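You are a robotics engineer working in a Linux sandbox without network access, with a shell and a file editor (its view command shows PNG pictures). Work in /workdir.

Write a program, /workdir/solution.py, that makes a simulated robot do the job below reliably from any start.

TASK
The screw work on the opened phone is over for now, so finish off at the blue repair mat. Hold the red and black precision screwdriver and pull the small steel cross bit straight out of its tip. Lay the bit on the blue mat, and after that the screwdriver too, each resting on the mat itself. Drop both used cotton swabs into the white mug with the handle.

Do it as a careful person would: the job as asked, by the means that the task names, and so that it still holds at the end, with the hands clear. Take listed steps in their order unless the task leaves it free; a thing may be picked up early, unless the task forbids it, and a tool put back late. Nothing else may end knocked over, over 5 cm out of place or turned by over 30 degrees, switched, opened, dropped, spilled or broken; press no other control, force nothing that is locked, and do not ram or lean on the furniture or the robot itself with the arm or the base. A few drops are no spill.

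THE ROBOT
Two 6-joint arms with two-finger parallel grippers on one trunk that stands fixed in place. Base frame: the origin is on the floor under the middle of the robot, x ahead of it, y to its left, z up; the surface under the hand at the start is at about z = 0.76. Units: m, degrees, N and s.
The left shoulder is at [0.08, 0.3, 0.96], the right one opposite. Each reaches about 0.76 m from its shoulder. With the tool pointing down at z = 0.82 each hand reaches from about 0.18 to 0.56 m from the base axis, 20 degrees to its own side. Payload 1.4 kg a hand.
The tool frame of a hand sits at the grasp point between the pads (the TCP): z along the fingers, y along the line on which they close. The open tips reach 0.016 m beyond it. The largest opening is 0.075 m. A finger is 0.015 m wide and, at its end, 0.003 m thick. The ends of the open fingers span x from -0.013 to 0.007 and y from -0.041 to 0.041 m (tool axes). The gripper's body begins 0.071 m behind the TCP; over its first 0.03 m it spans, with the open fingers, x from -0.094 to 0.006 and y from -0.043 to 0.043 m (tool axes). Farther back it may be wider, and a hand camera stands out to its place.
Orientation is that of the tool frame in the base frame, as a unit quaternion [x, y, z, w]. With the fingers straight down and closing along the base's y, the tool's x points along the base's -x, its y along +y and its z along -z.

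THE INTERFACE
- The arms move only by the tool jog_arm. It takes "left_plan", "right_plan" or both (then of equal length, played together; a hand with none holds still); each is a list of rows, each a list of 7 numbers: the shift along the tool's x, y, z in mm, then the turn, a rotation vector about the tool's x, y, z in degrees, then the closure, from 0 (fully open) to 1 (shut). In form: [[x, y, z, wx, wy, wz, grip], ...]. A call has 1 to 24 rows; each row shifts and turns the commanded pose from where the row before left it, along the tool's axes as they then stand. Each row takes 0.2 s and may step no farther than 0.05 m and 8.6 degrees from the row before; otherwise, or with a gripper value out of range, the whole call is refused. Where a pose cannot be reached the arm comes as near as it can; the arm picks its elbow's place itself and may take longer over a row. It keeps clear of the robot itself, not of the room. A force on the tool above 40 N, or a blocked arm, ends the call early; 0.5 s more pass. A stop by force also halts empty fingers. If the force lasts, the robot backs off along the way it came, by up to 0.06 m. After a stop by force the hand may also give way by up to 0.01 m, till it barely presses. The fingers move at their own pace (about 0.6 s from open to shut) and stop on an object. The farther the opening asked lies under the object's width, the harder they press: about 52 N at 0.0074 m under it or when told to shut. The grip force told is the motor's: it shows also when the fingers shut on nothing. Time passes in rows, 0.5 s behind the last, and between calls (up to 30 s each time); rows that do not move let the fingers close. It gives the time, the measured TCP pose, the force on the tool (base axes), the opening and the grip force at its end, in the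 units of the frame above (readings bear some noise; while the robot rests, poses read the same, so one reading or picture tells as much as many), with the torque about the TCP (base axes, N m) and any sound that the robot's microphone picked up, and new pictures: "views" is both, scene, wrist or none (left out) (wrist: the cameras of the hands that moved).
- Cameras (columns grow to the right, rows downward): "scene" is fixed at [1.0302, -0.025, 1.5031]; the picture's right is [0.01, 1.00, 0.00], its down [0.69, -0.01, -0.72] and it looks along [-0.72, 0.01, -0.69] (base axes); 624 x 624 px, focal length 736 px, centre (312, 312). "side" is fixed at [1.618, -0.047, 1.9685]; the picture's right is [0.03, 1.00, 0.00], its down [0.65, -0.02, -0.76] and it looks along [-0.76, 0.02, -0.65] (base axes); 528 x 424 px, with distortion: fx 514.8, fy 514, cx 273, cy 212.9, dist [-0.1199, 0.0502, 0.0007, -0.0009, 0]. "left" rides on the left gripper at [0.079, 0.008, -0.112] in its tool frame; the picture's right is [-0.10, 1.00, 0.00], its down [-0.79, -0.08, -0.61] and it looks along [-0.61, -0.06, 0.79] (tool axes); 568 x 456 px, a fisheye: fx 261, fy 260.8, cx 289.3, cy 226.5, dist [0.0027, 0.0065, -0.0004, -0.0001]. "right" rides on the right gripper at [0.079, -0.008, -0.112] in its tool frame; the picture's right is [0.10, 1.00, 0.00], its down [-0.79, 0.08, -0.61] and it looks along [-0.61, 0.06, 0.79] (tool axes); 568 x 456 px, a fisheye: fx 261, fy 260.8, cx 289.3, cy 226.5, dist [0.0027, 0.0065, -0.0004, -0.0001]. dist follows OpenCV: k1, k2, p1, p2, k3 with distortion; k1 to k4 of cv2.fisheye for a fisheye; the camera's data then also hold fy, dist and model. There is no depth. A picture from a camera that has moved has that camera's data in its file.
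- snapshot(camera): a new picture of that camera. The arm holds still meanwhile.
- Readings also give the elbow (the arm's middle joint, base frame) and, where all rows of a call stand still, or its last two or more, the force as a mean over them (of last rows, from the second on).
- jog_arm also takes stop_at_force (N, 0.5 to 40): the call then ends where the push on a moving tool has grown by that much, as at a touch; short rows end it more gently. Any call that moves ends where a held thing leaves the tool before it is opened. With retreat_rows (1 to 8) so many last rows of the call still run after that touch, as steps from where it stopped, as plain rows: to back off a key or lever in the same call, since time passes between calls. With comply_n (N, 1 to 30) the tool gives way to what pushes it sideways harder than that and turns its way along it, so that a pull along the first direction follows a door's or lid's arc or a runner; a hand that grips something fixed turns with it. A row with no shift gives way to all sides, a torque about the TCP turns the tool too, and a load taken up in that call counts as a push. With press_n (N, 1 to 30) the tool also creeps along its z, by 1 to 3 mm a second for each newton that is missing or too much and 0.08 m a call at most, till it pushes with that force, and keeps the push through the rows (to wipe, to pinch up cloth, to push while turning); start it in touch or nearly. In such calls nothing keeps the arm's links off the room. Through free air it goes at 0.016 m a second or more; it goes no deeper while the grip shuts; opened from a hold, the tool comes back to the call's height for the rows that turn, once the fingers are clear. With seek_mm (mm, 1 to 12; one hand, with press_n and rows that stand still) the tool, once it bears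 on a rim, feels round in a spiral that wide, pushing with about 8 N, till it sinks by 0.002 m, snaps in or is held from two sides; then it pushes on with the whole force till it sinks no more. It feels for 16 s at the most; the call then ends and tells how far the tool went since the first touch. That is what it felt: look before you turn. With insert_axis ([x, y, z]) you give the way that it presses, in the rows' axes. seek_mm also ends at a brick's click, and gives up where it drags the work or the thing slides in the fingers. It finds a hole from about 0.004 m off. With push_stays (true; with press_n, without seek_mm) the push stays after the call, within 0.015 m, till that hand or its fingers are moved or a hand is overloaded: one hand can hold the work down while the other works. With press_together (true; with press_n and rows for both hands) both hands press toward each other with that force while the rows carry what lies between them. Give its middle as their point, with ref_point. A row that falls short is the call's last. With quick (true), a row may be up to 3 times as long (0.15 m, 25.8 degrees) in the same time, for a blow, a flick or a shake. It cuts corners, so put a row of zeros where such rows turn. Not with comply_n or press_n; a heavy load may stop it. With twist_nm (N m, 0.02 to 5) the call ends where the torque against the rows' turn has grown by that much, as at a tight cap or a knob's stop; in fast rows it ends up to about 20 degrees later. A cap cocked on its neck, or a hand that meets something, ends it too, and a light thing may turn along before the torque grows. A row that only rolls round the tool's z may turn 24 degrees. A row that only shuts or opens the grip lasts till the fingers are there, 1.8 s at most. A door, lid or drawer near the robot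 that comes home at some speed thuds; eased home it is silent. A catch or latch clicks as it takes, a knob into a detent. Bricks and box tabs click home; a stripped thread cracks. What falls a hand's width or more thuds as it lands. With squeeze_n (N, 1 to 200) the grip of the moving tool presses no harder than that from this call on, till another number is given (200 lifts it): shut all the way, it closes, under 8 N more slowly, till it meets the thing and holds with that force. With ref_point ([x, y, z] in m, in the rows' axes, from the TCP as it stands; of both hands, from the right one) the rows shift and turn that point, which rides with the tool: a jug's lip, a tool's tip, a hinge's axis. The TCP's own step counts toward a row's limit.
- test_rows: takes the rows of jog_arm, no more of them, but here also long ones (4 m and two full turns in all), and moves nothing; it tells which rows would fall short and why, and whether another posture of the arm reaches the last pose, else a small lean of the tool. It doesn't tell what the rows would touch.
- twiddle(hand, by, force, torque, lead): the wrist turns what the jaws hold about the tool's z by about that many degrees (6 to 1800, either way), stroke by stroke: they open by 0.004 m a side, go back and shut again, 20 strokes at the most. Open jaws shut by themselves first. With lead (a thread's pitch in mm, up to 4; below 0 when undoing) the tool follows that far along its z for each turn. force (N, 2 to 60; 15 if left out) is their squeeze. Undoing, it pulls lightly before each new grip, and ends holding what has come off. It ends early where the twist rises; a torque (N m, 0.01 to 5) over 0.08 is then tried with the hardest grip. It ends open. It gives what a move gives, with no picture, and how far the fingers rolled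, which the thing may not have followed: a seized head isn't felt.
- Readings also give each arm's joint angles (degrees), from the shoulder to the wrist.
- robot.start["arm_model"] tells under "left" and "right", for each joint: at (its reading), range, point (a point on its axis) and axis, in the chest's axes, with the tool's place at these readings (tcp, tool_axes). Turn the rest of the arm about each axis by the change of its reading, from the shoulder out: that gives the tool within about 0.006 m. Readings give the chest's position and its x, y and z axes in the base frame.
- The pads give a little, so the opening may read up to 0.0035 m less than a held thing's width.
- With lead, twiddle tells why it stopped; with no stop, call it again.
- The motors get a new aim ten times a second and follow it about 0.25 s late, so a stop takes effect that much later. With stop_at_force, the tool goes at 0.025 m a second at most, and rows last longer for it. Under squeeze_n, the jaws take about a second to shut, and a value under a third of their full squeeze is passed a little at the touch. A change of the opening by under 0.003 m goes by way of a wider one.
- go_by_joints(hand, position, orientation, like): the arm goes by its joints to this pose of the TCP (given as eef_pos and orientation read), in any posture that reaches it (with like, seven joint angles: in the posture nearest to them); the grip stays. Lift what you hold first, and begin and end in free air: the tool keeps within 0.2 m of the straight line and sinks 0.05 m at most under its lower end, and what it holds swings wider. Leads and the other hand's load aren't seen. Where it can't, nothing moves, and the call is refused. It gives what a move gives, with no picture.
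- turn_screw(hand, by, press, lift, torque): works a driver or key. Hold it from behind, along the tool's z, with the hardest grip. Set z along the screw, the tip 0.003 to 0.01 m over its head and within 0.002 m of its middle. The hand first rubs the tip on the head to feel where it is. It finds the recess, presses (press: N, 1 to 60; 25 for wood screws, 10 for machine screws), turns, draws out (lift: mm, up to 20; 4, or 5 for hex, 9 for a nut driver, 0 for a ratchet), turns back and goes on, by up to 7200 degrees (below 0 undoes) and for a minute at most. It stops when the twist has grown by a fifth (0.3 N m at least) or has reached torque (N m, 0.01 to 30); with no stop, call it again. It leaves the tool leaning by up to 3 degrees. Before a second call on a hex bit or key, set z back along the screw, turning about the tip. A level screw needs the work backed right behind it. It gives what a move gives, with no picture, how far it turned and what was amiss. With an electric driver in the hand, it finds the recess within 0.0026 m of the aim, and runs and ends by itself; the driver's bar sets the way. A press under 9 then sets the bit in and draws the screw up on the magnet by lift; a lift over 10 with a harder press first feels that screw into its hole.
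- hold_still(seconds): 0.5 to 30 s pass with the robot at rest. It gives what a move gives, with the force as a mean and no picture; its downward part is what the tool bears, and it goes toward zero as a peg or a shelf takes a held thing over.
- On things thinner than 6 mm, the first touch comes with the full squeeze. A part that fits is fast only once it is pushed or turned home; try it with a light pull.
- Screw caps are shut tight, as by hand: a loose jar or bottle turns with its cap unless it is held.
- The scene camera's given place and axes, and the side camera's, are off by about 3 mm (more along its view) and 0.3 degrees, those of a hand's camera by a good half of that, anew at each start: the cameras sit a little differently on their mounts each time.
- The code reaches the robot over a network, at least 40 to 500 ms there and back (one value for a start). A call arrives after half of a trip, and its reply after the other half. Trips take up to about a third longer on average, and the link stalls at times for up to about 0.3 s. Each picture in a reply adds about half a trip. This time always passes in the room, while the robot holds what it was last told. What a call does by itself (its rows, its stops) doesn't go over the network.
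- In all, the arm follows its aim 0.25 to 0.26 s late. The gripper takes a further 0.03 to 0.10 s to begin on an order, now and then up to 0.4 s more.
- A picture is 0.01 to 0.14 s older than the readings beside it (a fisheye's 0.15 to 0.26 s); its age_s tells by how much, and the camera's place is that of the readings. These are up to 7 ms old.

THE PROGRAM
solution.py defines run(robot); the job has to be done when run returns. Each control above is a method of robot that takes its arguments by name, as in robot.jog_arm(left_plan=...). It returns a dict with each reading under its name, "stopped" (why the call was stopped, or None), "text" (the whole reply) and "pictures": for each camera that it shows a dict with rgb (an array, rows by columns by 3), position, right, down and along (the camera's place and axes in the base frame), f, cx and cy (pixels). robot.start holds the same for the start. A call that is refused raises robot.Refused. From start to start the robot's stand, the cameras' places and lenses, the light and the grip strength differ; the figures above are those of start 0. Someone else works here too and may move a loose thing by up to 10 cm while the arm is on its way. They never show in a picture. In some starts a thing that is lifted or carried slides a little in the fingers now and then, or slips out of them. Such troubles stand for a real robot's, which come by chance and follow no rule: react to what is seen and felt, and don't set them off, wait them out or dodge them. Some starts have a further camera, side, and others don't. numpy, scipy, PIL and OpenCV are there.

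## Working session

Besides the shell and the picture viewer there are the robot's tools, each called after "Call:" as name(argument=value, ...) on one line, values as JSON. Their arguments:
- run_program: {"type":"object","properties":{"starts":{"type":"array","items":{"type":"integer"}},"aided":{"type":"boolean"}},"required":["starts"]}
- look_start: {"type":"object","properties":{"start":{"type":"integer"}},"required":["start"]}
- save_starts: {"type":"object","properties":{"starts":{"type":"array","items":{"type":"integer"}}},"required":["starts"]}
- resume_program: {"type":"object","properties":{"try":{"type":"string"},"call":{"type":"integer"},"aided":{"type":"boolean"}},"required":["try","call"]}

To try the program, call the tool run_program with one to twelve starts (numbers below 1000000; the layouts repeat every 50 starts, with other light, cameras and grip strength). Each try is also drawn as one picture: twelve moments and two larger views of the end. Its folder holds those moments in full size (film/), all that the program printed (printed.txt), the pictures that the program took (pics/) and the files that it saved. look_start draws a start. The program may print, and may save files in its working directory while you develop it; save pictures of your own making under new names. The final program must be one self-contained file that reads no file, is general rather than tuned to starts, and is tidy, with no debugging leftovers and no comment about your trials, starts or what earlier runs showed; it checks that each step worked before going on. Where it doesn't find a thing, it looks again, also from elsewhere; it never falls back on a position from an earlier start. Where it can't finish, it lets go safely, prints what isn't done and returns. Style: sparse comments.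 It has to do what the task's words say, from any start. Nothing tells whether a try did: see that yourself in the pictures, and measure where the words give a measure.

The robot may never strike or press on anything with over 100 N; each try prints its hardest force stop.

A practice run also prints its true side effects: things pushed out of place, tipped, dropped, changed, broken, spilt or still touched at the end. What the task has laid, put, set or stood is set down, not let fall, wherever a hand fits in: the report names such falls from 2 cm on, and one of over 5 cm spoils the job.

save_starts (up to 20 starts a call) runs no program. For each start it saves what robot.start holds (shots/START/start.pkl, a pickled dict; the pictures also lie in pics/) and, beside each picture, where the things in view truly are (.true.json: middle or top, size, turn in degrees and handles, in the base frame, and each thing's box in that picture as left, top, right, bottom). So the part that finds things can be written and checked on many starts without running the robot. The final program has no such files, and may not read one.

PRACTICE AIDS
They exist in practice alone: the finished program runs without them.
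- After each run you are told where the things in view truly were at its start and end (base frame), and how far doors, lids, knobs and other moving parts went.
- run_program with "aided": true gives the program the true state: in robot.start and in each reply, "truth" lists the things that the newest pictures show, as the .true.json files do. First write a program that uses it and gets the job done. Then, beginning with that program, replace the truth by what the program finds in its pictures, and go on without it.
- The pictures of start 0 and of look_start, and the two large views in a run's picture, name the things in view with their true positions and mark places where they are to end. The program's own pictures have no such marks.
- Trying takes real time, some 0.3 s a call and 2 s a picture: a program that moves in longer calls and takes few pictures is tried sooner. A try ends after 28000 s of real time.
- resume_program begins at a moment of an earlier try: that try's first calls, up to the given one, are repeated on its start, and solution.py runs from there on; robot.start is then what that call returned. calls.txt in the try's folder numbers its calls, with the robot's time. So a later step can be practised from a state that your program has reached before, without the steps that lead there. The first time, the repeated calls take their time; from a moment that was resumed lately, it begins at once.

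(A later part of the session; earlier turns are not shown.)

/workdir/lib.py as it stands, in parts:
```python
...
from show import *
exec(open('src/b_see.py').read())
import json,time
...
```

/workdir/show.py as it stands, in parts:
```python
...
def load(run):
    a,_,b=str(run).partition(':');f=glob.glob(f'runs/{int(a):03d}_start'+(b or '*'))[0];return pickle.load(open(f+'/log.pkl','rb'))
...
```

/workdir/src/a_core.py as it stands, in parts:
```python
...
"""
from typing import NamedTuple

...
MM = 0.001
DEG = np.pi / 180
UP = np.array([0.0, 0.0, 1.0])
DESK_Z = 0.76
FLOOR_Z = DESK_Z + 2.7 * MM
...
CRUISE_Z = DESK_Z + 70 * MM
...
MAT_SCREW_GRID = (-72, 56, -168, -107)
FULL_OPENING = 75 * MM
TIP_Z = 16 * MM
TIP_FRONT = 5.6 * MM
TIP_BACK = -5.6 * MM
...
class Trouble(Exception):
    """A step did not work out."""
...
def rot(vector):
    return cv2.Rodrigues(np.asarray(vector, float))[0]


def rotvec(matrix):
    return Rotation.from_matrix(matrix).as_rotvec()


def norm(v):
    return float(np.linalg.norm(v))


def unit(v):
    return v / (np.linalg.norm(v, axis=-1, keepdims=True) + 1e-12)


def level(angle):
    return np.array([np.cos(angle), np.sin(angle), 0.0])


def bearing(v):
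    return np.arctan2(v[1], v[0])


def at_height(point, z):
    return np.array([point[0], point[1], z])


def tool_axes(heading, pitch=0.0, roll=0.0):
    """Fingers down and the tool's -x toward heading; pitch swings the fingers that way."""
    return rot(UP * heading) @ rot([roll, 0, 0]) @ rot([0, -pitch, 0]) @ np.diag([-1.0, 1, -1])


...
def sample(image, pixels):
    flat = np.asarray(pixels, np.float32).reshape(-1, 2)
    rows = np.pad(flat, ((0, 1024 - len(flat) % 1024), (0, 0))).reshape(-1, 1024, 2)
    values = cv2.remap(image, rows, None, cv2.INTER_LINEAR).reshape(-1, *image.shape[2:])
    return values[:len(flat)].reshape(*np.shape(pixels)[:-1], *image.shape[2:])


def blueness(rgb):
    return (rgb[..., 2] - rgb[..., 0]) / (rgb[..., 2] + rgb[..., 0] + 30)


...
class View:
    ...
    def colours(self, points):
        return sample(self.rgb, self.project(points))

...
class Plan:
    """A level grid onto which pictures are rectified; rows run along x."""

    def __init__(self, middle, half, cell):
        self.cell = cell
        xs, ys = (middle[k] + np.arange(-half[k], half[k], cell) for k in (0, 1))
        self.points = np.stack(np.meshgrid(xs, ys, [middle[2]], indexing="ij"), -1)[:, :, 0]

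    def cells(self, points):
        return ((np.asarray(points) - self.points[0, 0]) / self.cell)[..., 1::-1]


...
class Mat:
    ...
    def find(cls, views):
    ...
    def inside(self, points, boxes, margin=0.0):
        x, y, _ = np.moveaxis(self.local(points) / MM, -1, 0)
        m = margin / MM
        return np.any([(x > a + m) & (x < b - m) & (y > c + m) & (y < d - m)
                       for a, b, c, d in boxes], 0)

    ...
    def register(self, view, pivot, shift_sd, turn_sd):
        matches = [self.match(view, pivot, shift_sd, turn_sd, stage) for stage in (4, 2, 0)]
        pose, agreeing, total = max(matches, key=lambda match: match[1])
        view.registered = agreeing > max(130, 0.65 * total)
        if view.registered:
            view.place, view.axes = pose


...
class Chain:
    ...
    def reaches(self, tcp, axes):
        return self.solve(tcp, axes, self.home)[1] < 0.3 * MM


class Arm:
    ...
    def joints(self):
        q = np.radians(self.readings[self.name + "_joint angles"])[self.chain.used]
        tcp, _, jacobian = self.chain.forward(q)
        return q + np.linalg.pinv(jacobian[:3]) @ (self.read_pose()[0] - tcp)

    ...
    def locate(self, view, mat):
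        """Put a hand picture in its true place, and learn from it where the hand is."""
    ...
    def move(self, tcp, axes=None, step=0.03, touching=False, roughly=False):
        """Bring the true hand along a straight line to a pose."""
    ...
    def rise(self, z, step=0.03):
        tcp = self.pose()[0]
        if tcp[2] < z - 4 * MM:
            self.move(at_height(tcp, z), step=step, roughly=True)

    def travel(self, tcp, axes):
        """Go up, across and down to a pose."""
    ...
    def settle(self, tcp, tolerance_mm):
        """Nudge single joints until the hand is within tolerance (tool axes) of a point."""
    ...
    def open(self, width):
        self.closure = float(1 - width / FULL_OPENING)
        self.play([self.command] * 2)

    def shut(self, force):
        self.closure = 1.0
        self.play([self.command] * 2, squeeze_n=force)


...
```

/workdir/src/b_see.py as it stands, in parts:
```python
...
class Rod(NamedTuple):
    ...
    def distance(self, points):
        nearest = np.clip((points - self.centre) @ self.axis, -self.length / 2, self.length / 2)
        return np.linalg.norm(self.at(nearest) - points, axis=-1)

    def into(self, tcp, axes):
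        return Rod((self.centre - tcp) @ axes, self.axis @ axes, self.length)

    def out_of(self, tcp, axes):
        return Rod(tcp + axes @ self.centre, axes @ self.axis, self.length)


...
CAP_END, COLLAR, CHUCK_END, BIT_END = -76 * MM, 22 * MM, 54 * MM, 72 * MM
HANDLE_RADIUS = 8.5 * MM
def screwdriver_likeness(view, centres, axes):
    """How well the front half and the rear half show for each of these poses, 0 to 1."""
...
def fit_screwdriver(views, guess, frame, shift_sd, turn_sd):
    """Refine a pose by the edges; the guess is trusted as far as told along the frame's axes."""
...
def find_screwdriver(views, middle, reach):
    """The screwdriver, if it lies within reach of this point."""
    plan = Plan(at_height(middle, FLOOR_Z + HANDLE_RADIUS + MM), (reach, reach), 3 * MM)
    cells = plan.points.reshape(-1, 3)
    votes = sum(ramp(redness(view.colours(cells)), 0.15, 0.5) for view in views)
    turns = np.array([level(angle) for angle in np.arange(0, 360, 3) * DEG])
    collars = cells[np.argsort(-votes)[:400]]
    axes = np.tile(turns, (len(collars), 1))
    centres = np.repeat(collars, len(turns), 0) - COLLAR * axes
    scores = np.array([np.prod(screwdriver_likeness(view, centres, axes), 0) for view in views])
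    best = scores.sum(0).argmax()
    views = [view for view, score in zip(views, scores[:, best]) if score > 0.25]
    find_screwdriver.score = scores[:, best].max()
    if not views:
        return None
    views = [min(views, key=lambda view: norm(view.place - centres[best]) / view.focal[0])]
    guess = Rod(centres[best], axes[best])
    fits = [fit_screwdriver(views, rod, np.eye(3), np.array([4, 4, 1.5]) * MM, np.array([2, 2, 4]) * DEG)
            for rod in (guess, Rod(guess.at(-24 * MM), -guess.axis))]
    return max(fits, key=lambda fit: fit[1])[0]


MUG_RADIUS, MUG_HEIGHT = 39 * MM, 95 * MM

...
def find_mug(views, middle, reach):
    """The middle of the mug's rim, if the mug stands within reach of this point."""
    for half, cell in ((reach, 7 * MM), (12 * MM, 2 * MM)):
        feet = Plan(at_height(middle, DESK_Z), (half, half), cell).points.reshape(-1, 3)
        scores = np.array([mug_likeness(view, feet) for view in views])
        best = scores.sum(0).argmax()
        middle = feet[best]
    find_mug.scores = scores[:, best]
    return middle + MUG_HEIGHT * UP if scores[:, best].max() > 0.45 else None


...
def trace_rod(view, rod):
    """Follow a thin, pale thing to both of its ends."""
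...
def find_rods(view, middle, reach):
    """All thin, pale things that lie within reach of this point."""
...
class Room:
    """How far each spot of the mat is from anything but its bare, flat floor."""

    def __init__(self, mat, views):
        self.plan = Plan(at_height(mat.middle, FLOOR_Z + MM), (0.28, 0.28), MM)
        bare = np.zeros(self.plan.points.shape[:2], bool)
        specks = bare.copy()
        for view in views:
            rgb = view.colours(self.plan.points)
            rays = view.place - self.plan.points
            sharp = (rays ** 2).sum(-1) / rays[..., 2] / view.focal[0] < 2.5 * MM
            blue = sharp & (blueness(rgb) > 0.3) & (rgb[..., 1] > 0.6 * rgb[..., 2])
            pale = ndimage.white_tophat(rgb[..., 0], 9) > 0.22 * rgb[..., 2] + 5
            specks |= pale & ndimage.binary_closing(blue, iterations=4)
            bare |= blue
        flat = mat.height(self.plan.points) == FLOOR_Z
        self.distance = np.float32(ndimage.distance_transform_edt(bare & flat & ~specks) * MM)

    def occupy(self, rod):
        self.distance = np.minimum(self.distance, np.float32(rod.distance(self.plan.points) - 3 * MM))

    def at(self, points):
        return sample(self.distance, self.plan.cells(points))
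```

View /workdir/tmp/a.png

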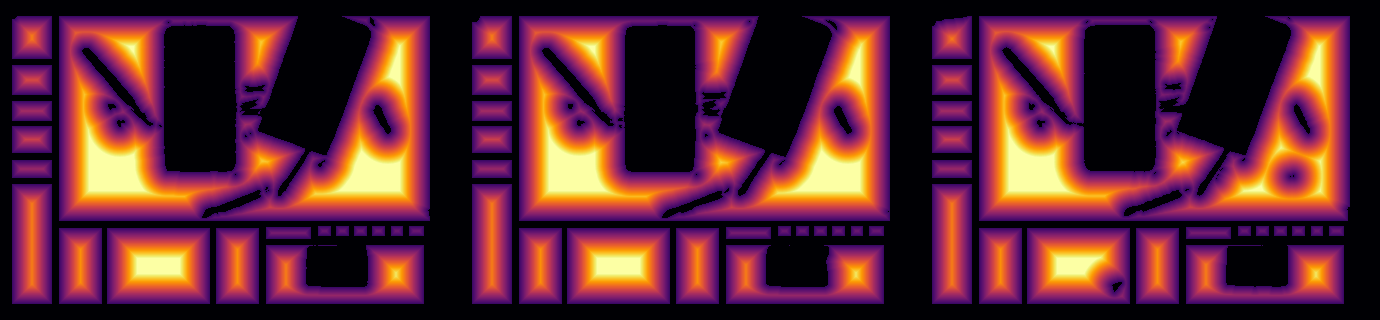

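```bash
cd /workdir && python3 - <<'E'
s=open('src/b_see.py').read()
a=s.index("        flat = mat.height")
s=s[:a]+'''        flat = mat.height(self.plan.points) == FLOOR_Z
        self.to_things, self.to_ridges = (
            np.float32(ndimage.distance_transform_edt(free) * MM) for free in (bare & ~specks, flat))

    def occupy(self, rod):
        self.to_things = np.minimum(self.to_things, np.float32(rod.distance(self.plan.points) - 3 * MM))

    def at(self, points):
        """Distances to the nearest thing and to the nearest ridge."""
        cells = self.plan.cells(points)
        return sample(self.to_things, cells), sample(self.to_ridges, cells)

    def spots(self, least):
        return self.plan.points[::6, ::6][self.to_things[::6, ::6] > least]
'''
s=s.replace('"""How far each spot of the mat is from anything but its bare, flat floor."""','"""The free space on the mat."""')
s=s.replace("    find_screwdriver.score = scores[:, best].max()\n","").replace("    find_mug.scores = scores[:, best]\n","")
s=s.replace('''MUG_RADIUS, MUG_HEIGHT =''','''def find_held_screwdriver(views, held, tcp, axes):
    """The screwdriver between these fingers, where it may have slid or swung a little."""
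    slide, sink, swing = (grid.ravel() for grid in np.meshgrid(
        np.arange(-20, 21, 2) * MM, np.arange(-8, 9, 2) * MM, np.arange(-36, 37, 2) * DEG))
    directions = Rotation.from_euler("y", swing[:, None]).apply(held.axis)
    grip = held.at(-held.centre @ held.axis)
    centres = grip + np.outer(sink, UP) + (held.centre @ held.axis + slide)[:, None] * directions
    centres, directions = tcp + centres @ axes.T, directions @ axes.T
    score = sum(np.sum(screwdriver_likeness(view, centres, directions), 0) for view in views)
    best = np.argmax(score - 3 * abs(slide) - 8 * abs(sink) - 0.2 * abs(swing))
    if score[best] < 0.3:
        return None
    return fit_screwdriver(views, Rod(centres[best], directions[best]), axes,
                           np.array([3, 1.5, 3]) * MM, np.array([2, 3, 2]) * DEG)[0]


def chuck_is_empty(views, screwdriver):
    """Whether the mat shows where the bit's shank would be."""
    shank = screwdriver.at(CHUCK_END + np.array([4, 6, 8]) * MM)
    for view in views:
        across = unit(np.cross(screwdriver.axis, view.place - shank[0]))
        points = shank[:, None] + np.outer(np.arange(-2, 3) * MM, across)
        if view.place @ view.axes[:, 2] < shank[0] @ view.axes[:, 2] and blueness(view.colours(points)).min() > 0.35:
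            return True
    return False


MUG_RADIUS, MUG_HEIGHT =''')
s=s.replace("view.place @ view.axes[:, 2] < shank[0] @ view.axes[:, 2] and ","")
open('src/b_see.py','w').write(s)
E
cat > src/c_job.py <<'E'


# ---------------------------------------------------------------- the job

THIN_RADIUS = 2.3 * MM
SWAB_COUNT = 2
SWAB_LENGTH = 72 * MM
BIT_LENGTH = 28 * MM

# Fingers, body, motor, camera and wrist of a hand, as boxes in mm along the tool's axes.
HAND_BOXES = (((-12, 6), (-12, 12), (-20, 16)), ((-50, 6), (-55, 55), (-100, -60)),
              ((-94, -50), (-35, 35), (-100, -70)), ((40, 88), (-16, 16), (-122, -102)),
              ((-40, 40), (-40, 40), (-200, -120)))
HAND_POINTS = np.array([point for box in HAND_BOXES
                        for point in product(*(np.linspace(*span, 3) for span in box))]) * MM


def levelling_pitch(held):
    """The hand's pitch at which the rod that it holds lies level."""
    return np.arctan(-held.axis[2] / held.axis[0])


class Job:
    def __init__(self, robot):
        self.robot = robot
        readings = dict(robot.start)
        self.arms = self.left, self.right = [Arm(robot, name, readings) for name in ("left", "right")]
        self.fixed = {name: View(picture) for name, picture in robot.start["pictures"].items()
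                      if name in ("scene", "side")}
        self.mat = self.room = self.mug = self.bit = None
        self.held = {}
        self.swabs_dropped = 0
        self.swab_places = []

    # Looking

    def picture(self, camera):
        return View(self.robot.snapshot(camera=camera)["pictures"][camera])

    def look(self, arm):
        return arm.locate(self.picture(arm.name), self.mat)

    def look_from_afar(self):
        for name, last in self.fixed.items():
            view = self.fixed[name] = self.picture(name)
            if last.registered:
                view.place, view.axes, view.registered = last.place, last.axes, True
            elif self.mat:
                self.mat.register(view, self.mat.middle, 0.015, 0.02)
        return list(self.fixed.values())

    def hover(self, arm, ahead, aside, height, pitch=15):
        """Hold a hand over the mat, ahead of its middle and to the arm's own side."""
        tcp = self.mat.middle + [ahead, aside * arm.side, height]
        for lean in range(pitch, 76, 15):
            axes = tool_axes(bearing(tcp - arm.shoulder), lean * DEG)
            if arm.chain.reaches(tcp, axes) and self.gap_to_mug(tcp, axes) > 40 * MM:
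                arm.travel(tcp, axes)
                return

    def lookouts(self, arm, places):
        for place in places:
            self.hover(arm, *place)
            yield self.look(arm)

    def stand_aside(self, arm):
        self.hover(arm, -0.05, 0.21, 0.18)

    def survey(self):
        pictures = self.robot.start["pictures"]
        views = list(self.fixed.values()) + [View(pictures[arm.name]) for arm in self.arms]
        self.mat = Mat.find(views[:1])
        if self.mat:
            for arm, view in zip(self.arms, views[-2:]):
                arm.locate(view, self.mat)
        for arm in self.arms:
            arm.move(*arm.rest, roughly=True)
        views = self.look_from_afar()
        if not self.mat:
            views += [self.picture(arm.name) for arm in self.arms]
            self.mat = next(filter(None, (Mat.find(views[k:] + views[:k]) for k in range(len(views)))), None)
            if not self.mat:
                raise Trouble("the mat is not to be seen")
            views = self.look_from_afar()
        for arm, places in ((self.left, [(0, 0.13, 0.17), (-0.02, 0.135, 0.07)]),
                            (self.right, [(-0.04, 0.13, 0.09)])):
            arm.closure = 0.55
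            views += self.lookouts(arm, places)
        self.room = Room(self.mat, [view for view in views if view.registered])
        self.mug = find_mug(views, self.mat.middle + [0.15, 0, 0], 0.35)

    # Choosing poses

    def gap_to_mug(self, tcp, axes):
        if self.mug is None:
            return np.inf
        offsets = tcp + HAND_POINTS @ axes.T - self.mug
        beside = np.hypot(offsets[:, 0], offsets[:, 1]) - MUG_RADIUS
        return beside[offsets[:, 2] < 12 * MM].min(initial=np.inf)

    def lowered(self, point, axes, in_hand, opening, clearance):
        """The TCP that brings a point of the hand to this one, as far as the fingertips allow."""
        tcp = point - axes @ in_hand
        spread = np.array([-opening / 2 - 3 * MM, -opening / 2, opening / 2, opening / 2 + 3 * MM])
        tips = tcp + np.array(list(product((TIP_BACK, TIP_FRONT), spread, [TIP_Z]))) @ axes.T
        return tcp + UP * max(0, clearance + (self.mat.height(tips) - tips[:, 2]).max())

    def choose(self, arm, options):
        """The cheapest of these (cost, tcp, axes, ...) that is in reach and clear of the mug."""
        gaps = [self.gap_to_mug(*option[1:3]) for option in options]
        costs = [option[0] + 2 * max(0, 45 - gap / MM) for option, gap in zip(options, gaps)]
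        for k in np.argsort(costs)[:400]:
            tcp, axes = options[k][1:3]
            if gaps[k] > 8 * MM and all(arm.chain.reaches(tcp + lift * UP, axes) for lift in (0, 0.04)):
                return options[k][1:]
        raise Trouble(f"the {arm.name} hand has no clear way there")

    # Taking and laying

    def take(self, arm, rod, plan, track, force):
        """Close in on a lying rod, following it in the hand's camera, and grip it."""
        views = []
        for height in (55 * MM, 22 * MM):
            for _ in range(3):
                tcp, axes, opening = plan(arm, rod)
                arm.closure = 1 - opening / FULL_OPENING
                arm.travel(tcp + height * UP, axes)
                views.append(self.look(arm))
                before, rod = rod, track(views, rod)
                if rod is None:
                    raise Trouble("it is no longer where it was seen")
                if norm(rod.centre - before.centre) < 15 * MM and rod.axis @ before.axis > 0.97:
                    break
                del views[:-1]
        tcp, axes, opening = plan(arm, rod)
        if norm(rotvec(axes @ arm.pose()[1].T)) > 8 * DEG or norm((tcp - arm.pose()[0])[:2]) > 8 * MM:
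            arm.travel(tcp + height * UP, axes)
        arm.closure = 1 - opening / FULL_OPENING
        arm.move(tcp + 7 * MM * UP, axes, step=7 * MM)
        arm.settle(tcp + 7 * MM * UP, (3, 1.3, 2.5))
        arm.move(tcp, axes, step=4 * MM, touching=True)
        arm.shut(force)
        if not arm.holding:
            raise Trouble("the fingers shut on nothing")
        held = rod.into(*arm.pose())
        self.held[arm] = Rod(held.centre * [1, 0, 1], unit(held.axis * [1, 0, 1]), rod.length)
        return rod

    def plan_handle_grip(self, arm, screwdriver):
        options, opening = [], 32 * MM
        for way, pitch, roll, skew in product((1, -1), (-10, 0, 15, 30), (-8, 0, 8), (-12, -6, 0, 6, 12)):
            axes = tool_axes(bearing(-way * screwdriver.axis) + skew * DEG, pitch * DEG, roll * DEG)
            tcp = self.lowered(screwdriver.at(-15 * MM), axes, [0, 0, 8 * MM], opening, 0.5 * MM)
            options.append((40 * (way < 0) + abs(pitch) + 2 * abs(roll) + abs(skew), tcp, axes, opening))
        return self.choose(arm, options)

    def plan_thin_grip(self, arm, rod):
        options = []
        shifts = np.array([0, -9, 9, -17, 17] if rod.length > 60 * MM else [0]) * MM
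        for way, pitch, skew, shift in product((1, -1), (0, 10, 20, 30, 40), (-30, -15, 0, 15, 30), shifts):
            axes = tool_axes(bearing(way * rod.axis) + skew * DEG, pitch * DEG)
            opening = (13 + abs(skew) / 4) * MM
            point = at_height(rod.at(shift), DESK_Z - 5 * MM)
            tcp = self.lowered(point, axes, [2 * MM, 0, TIP_Z], opening, -2 * MM)
            too_high = (tcp + axes @ [TIP_FRONT, 0, TIP_Z])[2] + 2 * MM + THIN_RADIUS - rod.at(shift)[2]
            cost = abs(pitch - 12) + 1.5 * abs(skew) + (abs(shift) + 15 * max(0, too_high)) / MM
            options.append((cost, tcp, axes, opening))
        return self.choose(arm, options)

    def track_screwdriver(self, views, screwdriver):
        found = find_screwdriver(views[-1:], screwdriver.centre, 0.14)
        if found is None or len(views) == 1 or norm(found.centre - screwdriver.centre) > 6 * MM:
            return found
        return fit_screwdriver(views, found, np.eye(3), np.full(3, 4 * MM), np.full(3, 4 * DEG))[0]

    def track_thin(self, views, rod):
        trace = trace_rod(views[-1], rod)
        if trace is None or trace.whiteness < 0.15:
            return None
        shift = (rod.centre - trace.rod.centre) @ trace.rod.axis * (trace.rod.length < rod.length - 6 * MM)
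        return self.settled(Rod(trace.rod.at(shift), trace.rod.axis, rod.length), views[-1])

    def settled(self, rod, view):
        """A thin rod moved along the line of sight to the height at which it rests."""
        along = np.linspace(-0.45, 0.45, 30) * rod.length
        ground = self.mat.height(rod.at(along)) + THIN_RADIUS
        slopes = np.linspace(-0.12, 0.12, 25)
        heights = (ground - np.outer(slopes, along)).max(1) + 1e-4 * abs(slopes)
        ends = rod.at(along[[0, -1]]) - view.place
        levels = heights.min() + slopes[heights.argmin()] * along[[0, -1]]
        ends = view.place + ends * ((levels - view.place[2]) / ends[:, 2])[:, None]
        return Rod(ends.mean(0), unit(ends[1] - ends[0]), rod.length)

    def lay(self, arm, span, radius, least, avoid=()):
        """Set the held rod down on a free part of the mat; span is its extent from its centre."""
        held = self.held[arm]
        now = held.out_of(*arm.pose())
        spots = self.room.spots(least)
        options = []
        for heading in np.arange(-105, 106, 7.5) * DEG:
            axes = tool_axes(heading, levelling_pitch(held))
            axis = axes @ held.axis
            points = spots[:, None] + np.outer(np.linspace(*span, 27), axis)
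            things, ridges = (distance.min(1) for distance in self.room.at(points))
            costs = (0.08 * np.linalg.norm(spots - now.centre, axis=1) - np.minimum(things, least + 12 * MM)
                     - 0.7 * np.minimum(ridges, 12 * MM)) / MM + 4 * (1 - axis @ now.axis)
            for box in avoid:
                costs += 10 * self.mat.inside(points, [box], -4 * MM).any(1)
            for k in sorted(np.flatnonzero(things > least), key=costs.__getitem__)[:12]:
                centre = at_height(spots[k], self.mat.height(points[k]).max() + radius)
                tcp = self.lowered(centre, axes, held.centre, 2 * radius, 0)
                options.append((costs[k], tcp, axes))
        tcp, axes = self.choose(arm, options)
        arm.move(tcp + 22 * MM * UP, axes, step=0.02)
        self.look(arm)
        arm.move(tcp + 6 * MM * UP, axes, step=8 * MM)
        arm.settle(tcp + 6 * MM * UP, (4, 3, 2))
        arm.move(tcp - MM * UP, axes, step=3.5 * MM, touching=True)
        laid = held.out_of(*arm.pose())
        arm.open(arm.opening + 4 * MM)
        arm.open(arm.opening + 5 * MM)
        arm.rise(tcp[2] + 15 * MM, step=5 * MM)
        arm.rise(tcp[2] + 55 * MM)
        return laid

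    # The steps

    def take_screwdriver(self):
        arm = self.right
        places = [(-0.04, 0.13, 0.09), (-0.04, 0.24, 0.17), (0.06, 0.1, 0.17, 30), (-0.1, 0.05, 0.17)]
        for view in chain([self.look(arm)], self.lookouts(arm, places)):
            screwdriver = find_screwdriver([view, *self.look_from_afar()], self.mat.middle, 0.4)
            if screwdriver:
                break
        else:
            raise Trouble("the screwdriver is not to be seen")
        self.take(arm, screwdriver, self.plan_handle_grip, self.track_screwdriver, 45)
        if not 10 * MM < arm.opening < 19 * MM:
            arm.open(30 * MM)
            raise Trouble("the fingers did not get the handle alone")
        tcp = arm.pose()[0]
        inward = unit((self.mat.middle - tcp) * [1, 1, 0])
        arm.move(tcp + 9 * MM * UP, step=5 * MM)
        arm.move(tcp + 24 * MM * UP + 40 * MM * inward, step=0.015)

    def pulling_axes(self, axis):
        """The left hand's axes for taking hold of a bit that points this way."""
        outward = -axis * np.sign(self.held[self.right].axis[0])
        tilt = rot(unit(np.cross(outward, UP)) * np.arcsin(outward[2]))
        return tilt @ tool_axes(bearing(outward), 15 * DEG, -45 * DEG)

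    def pulling_pose(self, screwdriver):
        axes = self.pulling_axes(screwdriver.axis)
        beyond = (10 if screwdriver.axis @ axes[:, 0] > 0 else 8.5) * MM
        return screwdriver.at(CHUCK_END + beyond) - axes @ [0, 0, 10.5 * MM], axes

    def offer_screwdriver(self):
        """Hold the screwdriver low over a free part of the mat, where the left hand reaches its bit."""
        held, spots, options = self.held[self.right], self.room.spots(15 * MM), []
        for heading in np.arange(-60, 31, 15):
            axes = tool_axes(heading * DEG, levelling_pitch(held), 40 * DEG)
            axis = axes @ held.axis
            things = self.room.at(spots[:, None] + np.outer([-0.04, -0.02, 0, 0.015, 0.03, 0.045], axis))[0]
            costs = (0.06 * abs(spots[:, 1] + 0.03) + 0.02 * spots[:, 0]
                     - np.minimum(things.min(1), 28 * MM)) / MM + 0.1 * abs(heading + 15)
            options += [(costs[k], at_height(spots[k], FLOOR_Z + 34 * MM), axes) for k in np.argsort(costs)[:40]]
        for _, chuck, axes in sorted(options, key=lambda option: option[0]):
            tcp = chuck - axes @ held.at(CHUCK_END)
            grip = self.pulling_pose(held.out_of(tcp, axes))
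            if all(arm.chain.reaches(point + 0.012 * unit(point - arm.shoulder), frame)
                   and self.gap_to_mug(point, frame) > 40 * MM
                   for arm, (point, frame) in ((self.right, (tcp, axes)), (self.left, grip))):
                self.right.move(tcp, axes, step=0.02)
                return
        raise Trouble("there is no free place where both hands can meet")

    def see_held_screwdriver(self):
        views = [self.look(arm) for arm in self.arms]
        pose = self.right.pose()
        screwdriver = find_held_screwdriver(views, self.held[self.right], *pose)
        if not self.right.holding or screwdriver is None:
            raise Trouble("the screwdriver is not in the hand as it should be")
        self.held[self.right] = screwdriver.into(*pose)
        return screwdriver, chuck_is_empty(views, screwdriver)

    def pull_bit(self):
        left = self.left
        if not self.right.holding:
            self.take_screwdriver()
        self.offer_screwdriver()
        self.look(self.right)
        tcp, axes = self.pulling_pose(self.held[self.right].out_of(*self.right.pose()))
        left.closure = 1 - 22 * MM / FULL_OPENING
        left.travel(tcp - 55 * MM * axes[:, 2], axes)
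        for back in (18 * MM, 0):
            tcp, axes = self.pulling_pose(self.see_held_screwdriver()[0])
            left.move(tcp - back * axes[:, 2], axes, step=8 * MM)
            left.settle(tcp - back * axes[:, 2], (1, 1, 2))
        screwdriver, empty = self.see_held_screwdriver()
        bit = Rod(screwdriver.at(BIT_END - BIT_LENGTH / 2), screwdriver.axis, BIT_LENGTH)
        if not empty:
            left.settle(self.pulling_pose(screwdriver)[0], (0.8, 0.7, 1.5))
            left.shut(35)
            if not left.holding or left.opening > 5 * MM:
                left.open(22 * MM)
                raise Trouble("the fingers missed the bit")
            self.held[left] = bit.into(*left.pose())
            with suppress(Trouble):
                left.move(left.pose()[0] + 28 * MM * bit.axis, step=4 * MM, touching=True)
            if not left.holding and not self.see_held_screwdriver()[1]:
                raise Trouble("the bit stayed in the screwdriver")
        self.bit = bit._replace(centre=bit.at(28 * MM))

    def find_bit(self):
        """The bit, as the nearest small thing that lies where the mat was bare."""
        offset = self.bit.centre - self.mat.middle
        places = [(offset[0] + 0.02, offset[1] + 0.03, 0.09), (offset[0] + 0.07, offset[1], 0.15, 30)]
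        for view in chain([self.look(self.left)], self.lookouts(self.left, places)):
            traces = [trace for trace in find_rods(view, at_height(self.bit.centre, FLOOR_Z + THIN_RADIUS), 0.15)
                      if 16 * MM < trace.rod.length < 40 * MM and trace.whiteness > 0.12
                      and trace.share_on_mat > 0.8 and self.room.at(trace.rod.centre)[0] > 3 * MM]
            if traces:
                return min((trace.rod for trace in traces), key=lambda rod: norm(rod.centre - self.bit.centre))
        raise Trouble("the bit is not to be seen on the mat")

    def lay_bit(self):
        left, right = self.left, self.right
        tcp = right.pose()[0]
        short = 0.1 - (self.bit.centre[1] - tcp[1])
        if short > 10 * MM:
            right.move(tcp - [0, short, 0], step=0.015)
        if left.holding:
            self.bit = self.lay(left, (-BIT_LENGTH / 2, BIT_LENGTH / 2), THIN_RADIUS, 10 * MM, [MAT_SCREW_GRID])
        self.bit = self.find_bit()
        self.room.occupy(self.bit)

    def lay_screwdriver(self):
        self.hover(self.left, -0.02, 0.135, 0.09)
        if not self.right.holding:
            self.take_screwdriver()
        self.see_held_screwdriver()
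        for swab in self.swabs_in(self.look_from_afar()[0]):
            self.room.occupy(swab)
        laid = self.lay(self.right, (CAP_END + 4 * MM, CHUCK_END - 4 * MM), HANDLE_RADIUS, 12 * MM)
        found = find_screwdriver([self.look(self.right)], laid.centre, 0.12)
        if found is None:
            raise Trouble("the screwdriver is not where it was laid")
        if self.room.at(found.at(np.linspace(CAP_END, CHUCK_END, 40)))[0].min() < 5 * MM:
            raise Trouble("the screwdriver does not lie on the mat alone")

    def swabs_in(self, view):
        swabs = []
        for rod, width, whiteness, share_on_mat in find_rods(
                view, at_height(self.mat.middle + [0.07, 0, 0], FLOOR_Z + THIN_RADIUS), 0.3):
            strayed = rod.length > 55 * MM and any(norm(rod.centre - place) < 0.15 for place in self.swab_places)
            if 43 * MM < rod.length < 88 * MM and width < 7 * MM and whiteness > 0.35 and (
                    share_on_mat > 0.7 or strayed):
                swabs.append(self.settled(rod, view))
        return swabs

    def find_swab(self):
        """The swab that lies most in the open, if any is left."""
        self.stand_aside(self.right)
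        self.hover(self.left, 0.02, 0.11, 0.13)
        swabs = self.swabs_in(self.look(self.left)) or self.swabs_in(self.look_from_afar()[0])
        if not swabs and self.swabs_dropped < SWAB_COUNT:
            places = [(0.03, 0, 0.1), (0.12, 0.06, 0.17, 30), (0.2, 0.15, 0.17, 45), (0.1, -0.06, 0.17, 30)]
            swabs = next(filter(None, map(self.swabs_in, self.lookouts(self.left, places))), [])
        self.swab_places += [swab.centre for swab in swabs]
        return max(swabs, key=lambda swab: swab.length, default=None)

    def take_swab(self, swab):
        try:
            arm = self.left
            self.plan_thin_grip(arm, swab)
        except Trouble:
            arm = self.right
            self.stand_aside(self.left)
        swab = self.take(arm, swab, self.plan_thin_grip, self.track_thin, 20)
        tcp, hidden = arm.pose()[0], SWAB_LENGTH - swab.length
        arm.move(tcp + 4 * MM * UP, step=4 * MM, touching=True)
        if hidden > 3 * MM:
            # Draw a covered end out lengthwise, toward the side with more room.
            ends = swab.at(np.array([-0.5, 0.5]) * swab.length)
            room = self.room.at(ends[:, None] + np.outer([-0.012, 0.012], np.cross(UP, swab.axis)))[0].sum(1)
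            tcp = tcp + np.sign(room[1] - room[0]) * (hidden + 14 * MM) * swab.axis
            arm.move(tcp + 7 * MM * UP, step=8 * MM, touching=True)
        arm.move(tcp + 30 * MM * UP, step=0.012)
        return arm

    def see_mug(self, arm):
        """Look for the mug anew, and tell how far it is from where it was last seen."""
        views, last = [self.look(arm), *self.look_from_afar()], self.mug
        found = None if last is None else find_mug(views, last, 0.13)
        if found is None:
            found = find_mug(views, self.mat.middle + [0.15, 0, 0], 0.35)
        if found is None:
            raise Trouble("the mug is not to be seen")
        self.mug = found
        return np.inf if last is None else norm(found - last)

    def over_mug(self, arm, beyond, height, pitches):
        """A pose with the fingertips this far beyond and above the middle of the mug's rim."""
        heading = bearing(self.mug - arm.shoulder)
        frames = [tool_axes(heading, pitch) for pitch in pitches]
        point = self.mug + beyond * level(heading) + height * UP
        return self.choose(arm, [(100 * rank, point - axes @ [3 * MM, 0, 14 * MM], axes)
                                 for rank, axes in enumerate(frames)])

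    def drop_swab(self, arm):
        if self.mug is None:
            self.hover(arm, 0.08, 0.05, 0.19, 45)
            self.see_mug(arm)
        steep = np.minimum(levelling_pitch(self.held[arm]) + np.array([70, 80, 60, 50]) * DEG, 90 * DEG)
        lookout = self.over_mug(arm, -0.12, 0.075, np.array([45, 60, 30]) * DEG)
        self.swab_places.append(at_height(self.mug, DESK_Z))
        arm.move(*lookout)
        self.see_mug(arm)
        for _ in range(4):
            arm.move(*self.over_mug(arm, 7 * MM, 0.08, steep), step=0.02)
            if self.see_mug(arm) > 10 * MM:
                continue
            tcp, axes = self.over_mug(arm, 7 * MM, 26 * MM, steep)
            arm.move(tcp, axes, step=0.012)
            arrived = self.see_mug(arm) < 10 * MM and arm.holding
            if arrived:
                arm.open(16 * MM)
                self.swabs_dropped += 1
            arm.rise(tcp[2] + 50 * MM)
            if not arm.holding:
                break
        arm.move(*self.over_mug(arm, -0.12, 0.075, np.array([45, 60, 30]) * DEG))

    def drop_swabs(self):
        for _ in range(SWAB_COUNT + 2):
            arm = next((arm for arm in self.arms if arm.holding), None)
            if arm is None:
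                swab = self.find_swab()
                if swab is None and self.swabs_dropped >= SWAB_COUNT:
                    return
                if swab is None:
                    raise Trouble("a swab is not to be seen")
                arm = self.take_swab(swab)
            self.drop_swab(arm)
        raise Trouble("a swab is still outside the mug")

    # Running the steps

    def back_off(self):
        """Take empty hands up and out of each other's way."""
        for arm in self.arms:
            if not arm.holding:
                with suppress(Trouble, self.robot.Refused):
                    arm.open(max(arm.opening, 20 * MM))
                    tcp, axes = arm.pose()
                    if tcp[2] < CRUISE_Z - 10 * MM:
                        arm.move(tcp + 20 * MM * (UP - axes[:, 2]), step=0.01, roughly=True)
                    if arm is self.left and self.bit is None:
                        self.hover(arm, -0.02, 0.135, 0.09)

    def let_go(self):
        """Set down whatever a hand still holds."""
        for arm in self.arms:
            if arm.holding:
                with suppress(Trouble, self.robot.Refused):
                    half = max(self.held[arm].length / 2, -CAP_END * (arm.opening > 8 * MM))
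                    self.lay(arm, (-half, half), max(arm.opening / 2, THIN_RADIUS), 5 * MM)

    def attempt(self, step, tries):
        for _ in range(tries):
            try:
                step()
                return True
            except (Trouble, self.robot.Refused) as trouble:
                print(f"{step.__name__}: {trouble}")
                if self.mat:
                    self.back_off()
        return False

    def withdraw(self):
        for arm in self.arms:
            with suppress(Trouble, self.robot.Refused):
                arm.travel(*arm.rest)


def run(robot):
    job = Job(robot)
    done = dict.fromkeys(["pull the bit", "lay the bit", "lay the screwdriver", "drop both swabs"], False)
    if job.attempt(job.survey, 1):
        done["pull the bit"] = job.attempt(job.pull_bit, 8)
        if done["pull the bit"]:
            done["lay the bit"] = job.attempt(job.lay_bit, 4)
        done["lay the screwdriver"] = job.attempt(job.lay_screwdriver, 6)
        job.let_go()
        if not any(arm.holding for arm in job.arms):
            done["drop both swabs"] = job.attempt(job.drop_swabs, 10)
            job.let_go()
    job.withdraw()
    undone = [step for step, worked in done.items() if not worked]
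    print("Not done: " + ", ".join(undone) if undone else "The job is done.")
E
sed -i 's/^from typing import NamedTuple/from contextlib import suppress\nfrom itertools import chain, product\nfrom typing import NamedTuple/' src/a_core.py
cat > dev/logwrap.py <<'E'


import pickle as _pk, time as _tm, traceback as _tb
np.set_printoptions(precision=1, suppress=True, linewidth=200)
class _Log:
    def __init__(s, robot):
        s._r = robot; s.start = robot.start; s.Refused = robot.Refused; s.log = [('start', {}, dict(robot.start))]
    def __getattr__(s, n):
        def f(**k):
            r = getattr(s._r, n)(**k); s.log.append((n, k, r))
            for line in r['text'].split('\n'):
                if any(w in line for w in ('heard','short','stopped')): dbg('NOTE', line[:160])
            return r
        return f
_L = _J = None
_out = []
def _f(x):
    if isinstance(x, Rod): return 'Rod(%s h%.0f s%.0f L%.0f)' % (_f(x.centre), bearing(x.axis)/DEG, np.arcsin(x.axis[2])/DEG, x.length/MM)
    if isinstance(x, np.ndarray) and x.shape == (3,):
        if x[2] > .5 and _J.mat: x = x - at_height(_J.mat.middle, DESK_Z)
        return '(%.1f %.1f %.1f)' % tuple(x/MM)
    if isinstance(x, tuple): return ' '.join(map(_f, x))
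    if isinstance(x, float): return '%.4g' % x
    if isinstance(x, Arm): return x.name
    return str(x)
def dbg(*a):
    _out.append(f'[{len(_L.log)-1}] ' + ' '.join(_f(x) for x in a))
def keep(name, obj):
    _kept.append((len(_L.log)-1, name, obj))
_kept = []
def _wrap(cls, name, after, before=lambda *a, **k: None):
    old = getattr(cls, name)
    def new(*a, **k):
        b = before(*a, **k)
        try: r = old(*a, **k)
        except Exception as e:
            if not getattr(e, 'told', 0): dbg('FAIL', name, str(e)[:90]); e.told = 1
            raise
        after(r, b, *a, **k); return r
    new.__name__ = name; setattr(cls, name, new)
def _lk(v, before, self, *a):
    after = self.pose(); keep('view', (self.name, v.place, v.axes, after, self.opening, v.registered))
    dbg('look', self, 'ok' if v.registered else 'UNREG', 'jump', after[0]-before[0], round(norm(rotvec(after[1]@before[1].T))/DEG, 1), 'mount', self.mount-self.given_mount, len(self.fingertips))
_wrap(Arm, 'locate', _lk, lambda s, *a: s.pose())
_wrap(Arm, 'settle', lambda r, b, s, tcp, *a: dbg('settle', s, b[1], '->', (tcp-s.pose()[0])@s.pose()[1], len(_L.log)-b[0]), lambda s, tcp, *a: (len(_L.log), (tcp-s.pose()[0])@s.pose()[1]))
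_wrap(Arm, 'move', lambda r, b, s, tcp, *a, **k: dbg('move', s, tcp, 'err', s.pose()[0]-tcp, 'F%.0f' % norm(s.readings[s.name+'_contact_force']), 'q', (s.joints()/DEG).round().astype(int), 't', s.readings['clock']))
_wrap(Arm, 'shut', lambda r, b, s, *a: dbg('SHUT', s, s.opening, s.readings[s.name+'_grip_force']))
for _n in 'track_screwdriver track_thin see_held_screwdriver find_bit find_swab lay take_screwdriver offer_screwdriver pull_bit lay_bit lay_screwdriver take_swab drop_swab drop_swabs'.split():
    _wrap(Job, _n, lambda r, b, *a, n=_n, **k: dbg(n.upper(), r))
_wrap(Job, 'take', lambda r, b, s, arm, *a: dbg('TAKE', r, 'held', s.held[arm]))
_wrap(Job, 'see_mug', lambda r, b, s, *a: dbg('MUG', s.mug, r))
_wrap(Job, 'survey', lambda r, b, s, *a: dbg('SURVEY', s.mat.middle.round(4).tolist(), s.mat.yaw/DEG, 'mug', s.mug))
_wrap(Job, '__init__', lambda r, b, s, *a: globals().update(_J=s))
_run = run
def run(robot):
    global _L
    _L = _Log(robot); t = _tm.process_time()
    try:
        _run(_L)
    except Exception:
        print(_tb.format_exc()[-1200:])
    finally:
        dbg('CPU', _tm.process_time()-t)
        open('dbg.txt', 'w').write('\n'.join(_out)+'\n')
        _pk.dump((_L.log, _kept), open('log.pkl', 'wb'))
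E
cat src/a_core.py src/b_see.py src/c_job.py dev/logwrap.py > solution.py; python3 -c "import solution"; python3 -m pyflakes solution.py 2>&1 | head; python3 -c "
import pickle;print(list(pickle.load(open('shots/3/start.pkl','rb'))['pictures']))"; df -h . | tail -1
```

```text
python3.13: No module named pyflakes
['scene', 'right', 'left', 'side']
/dev/vda        252G  2.1G   80G   3% /
```

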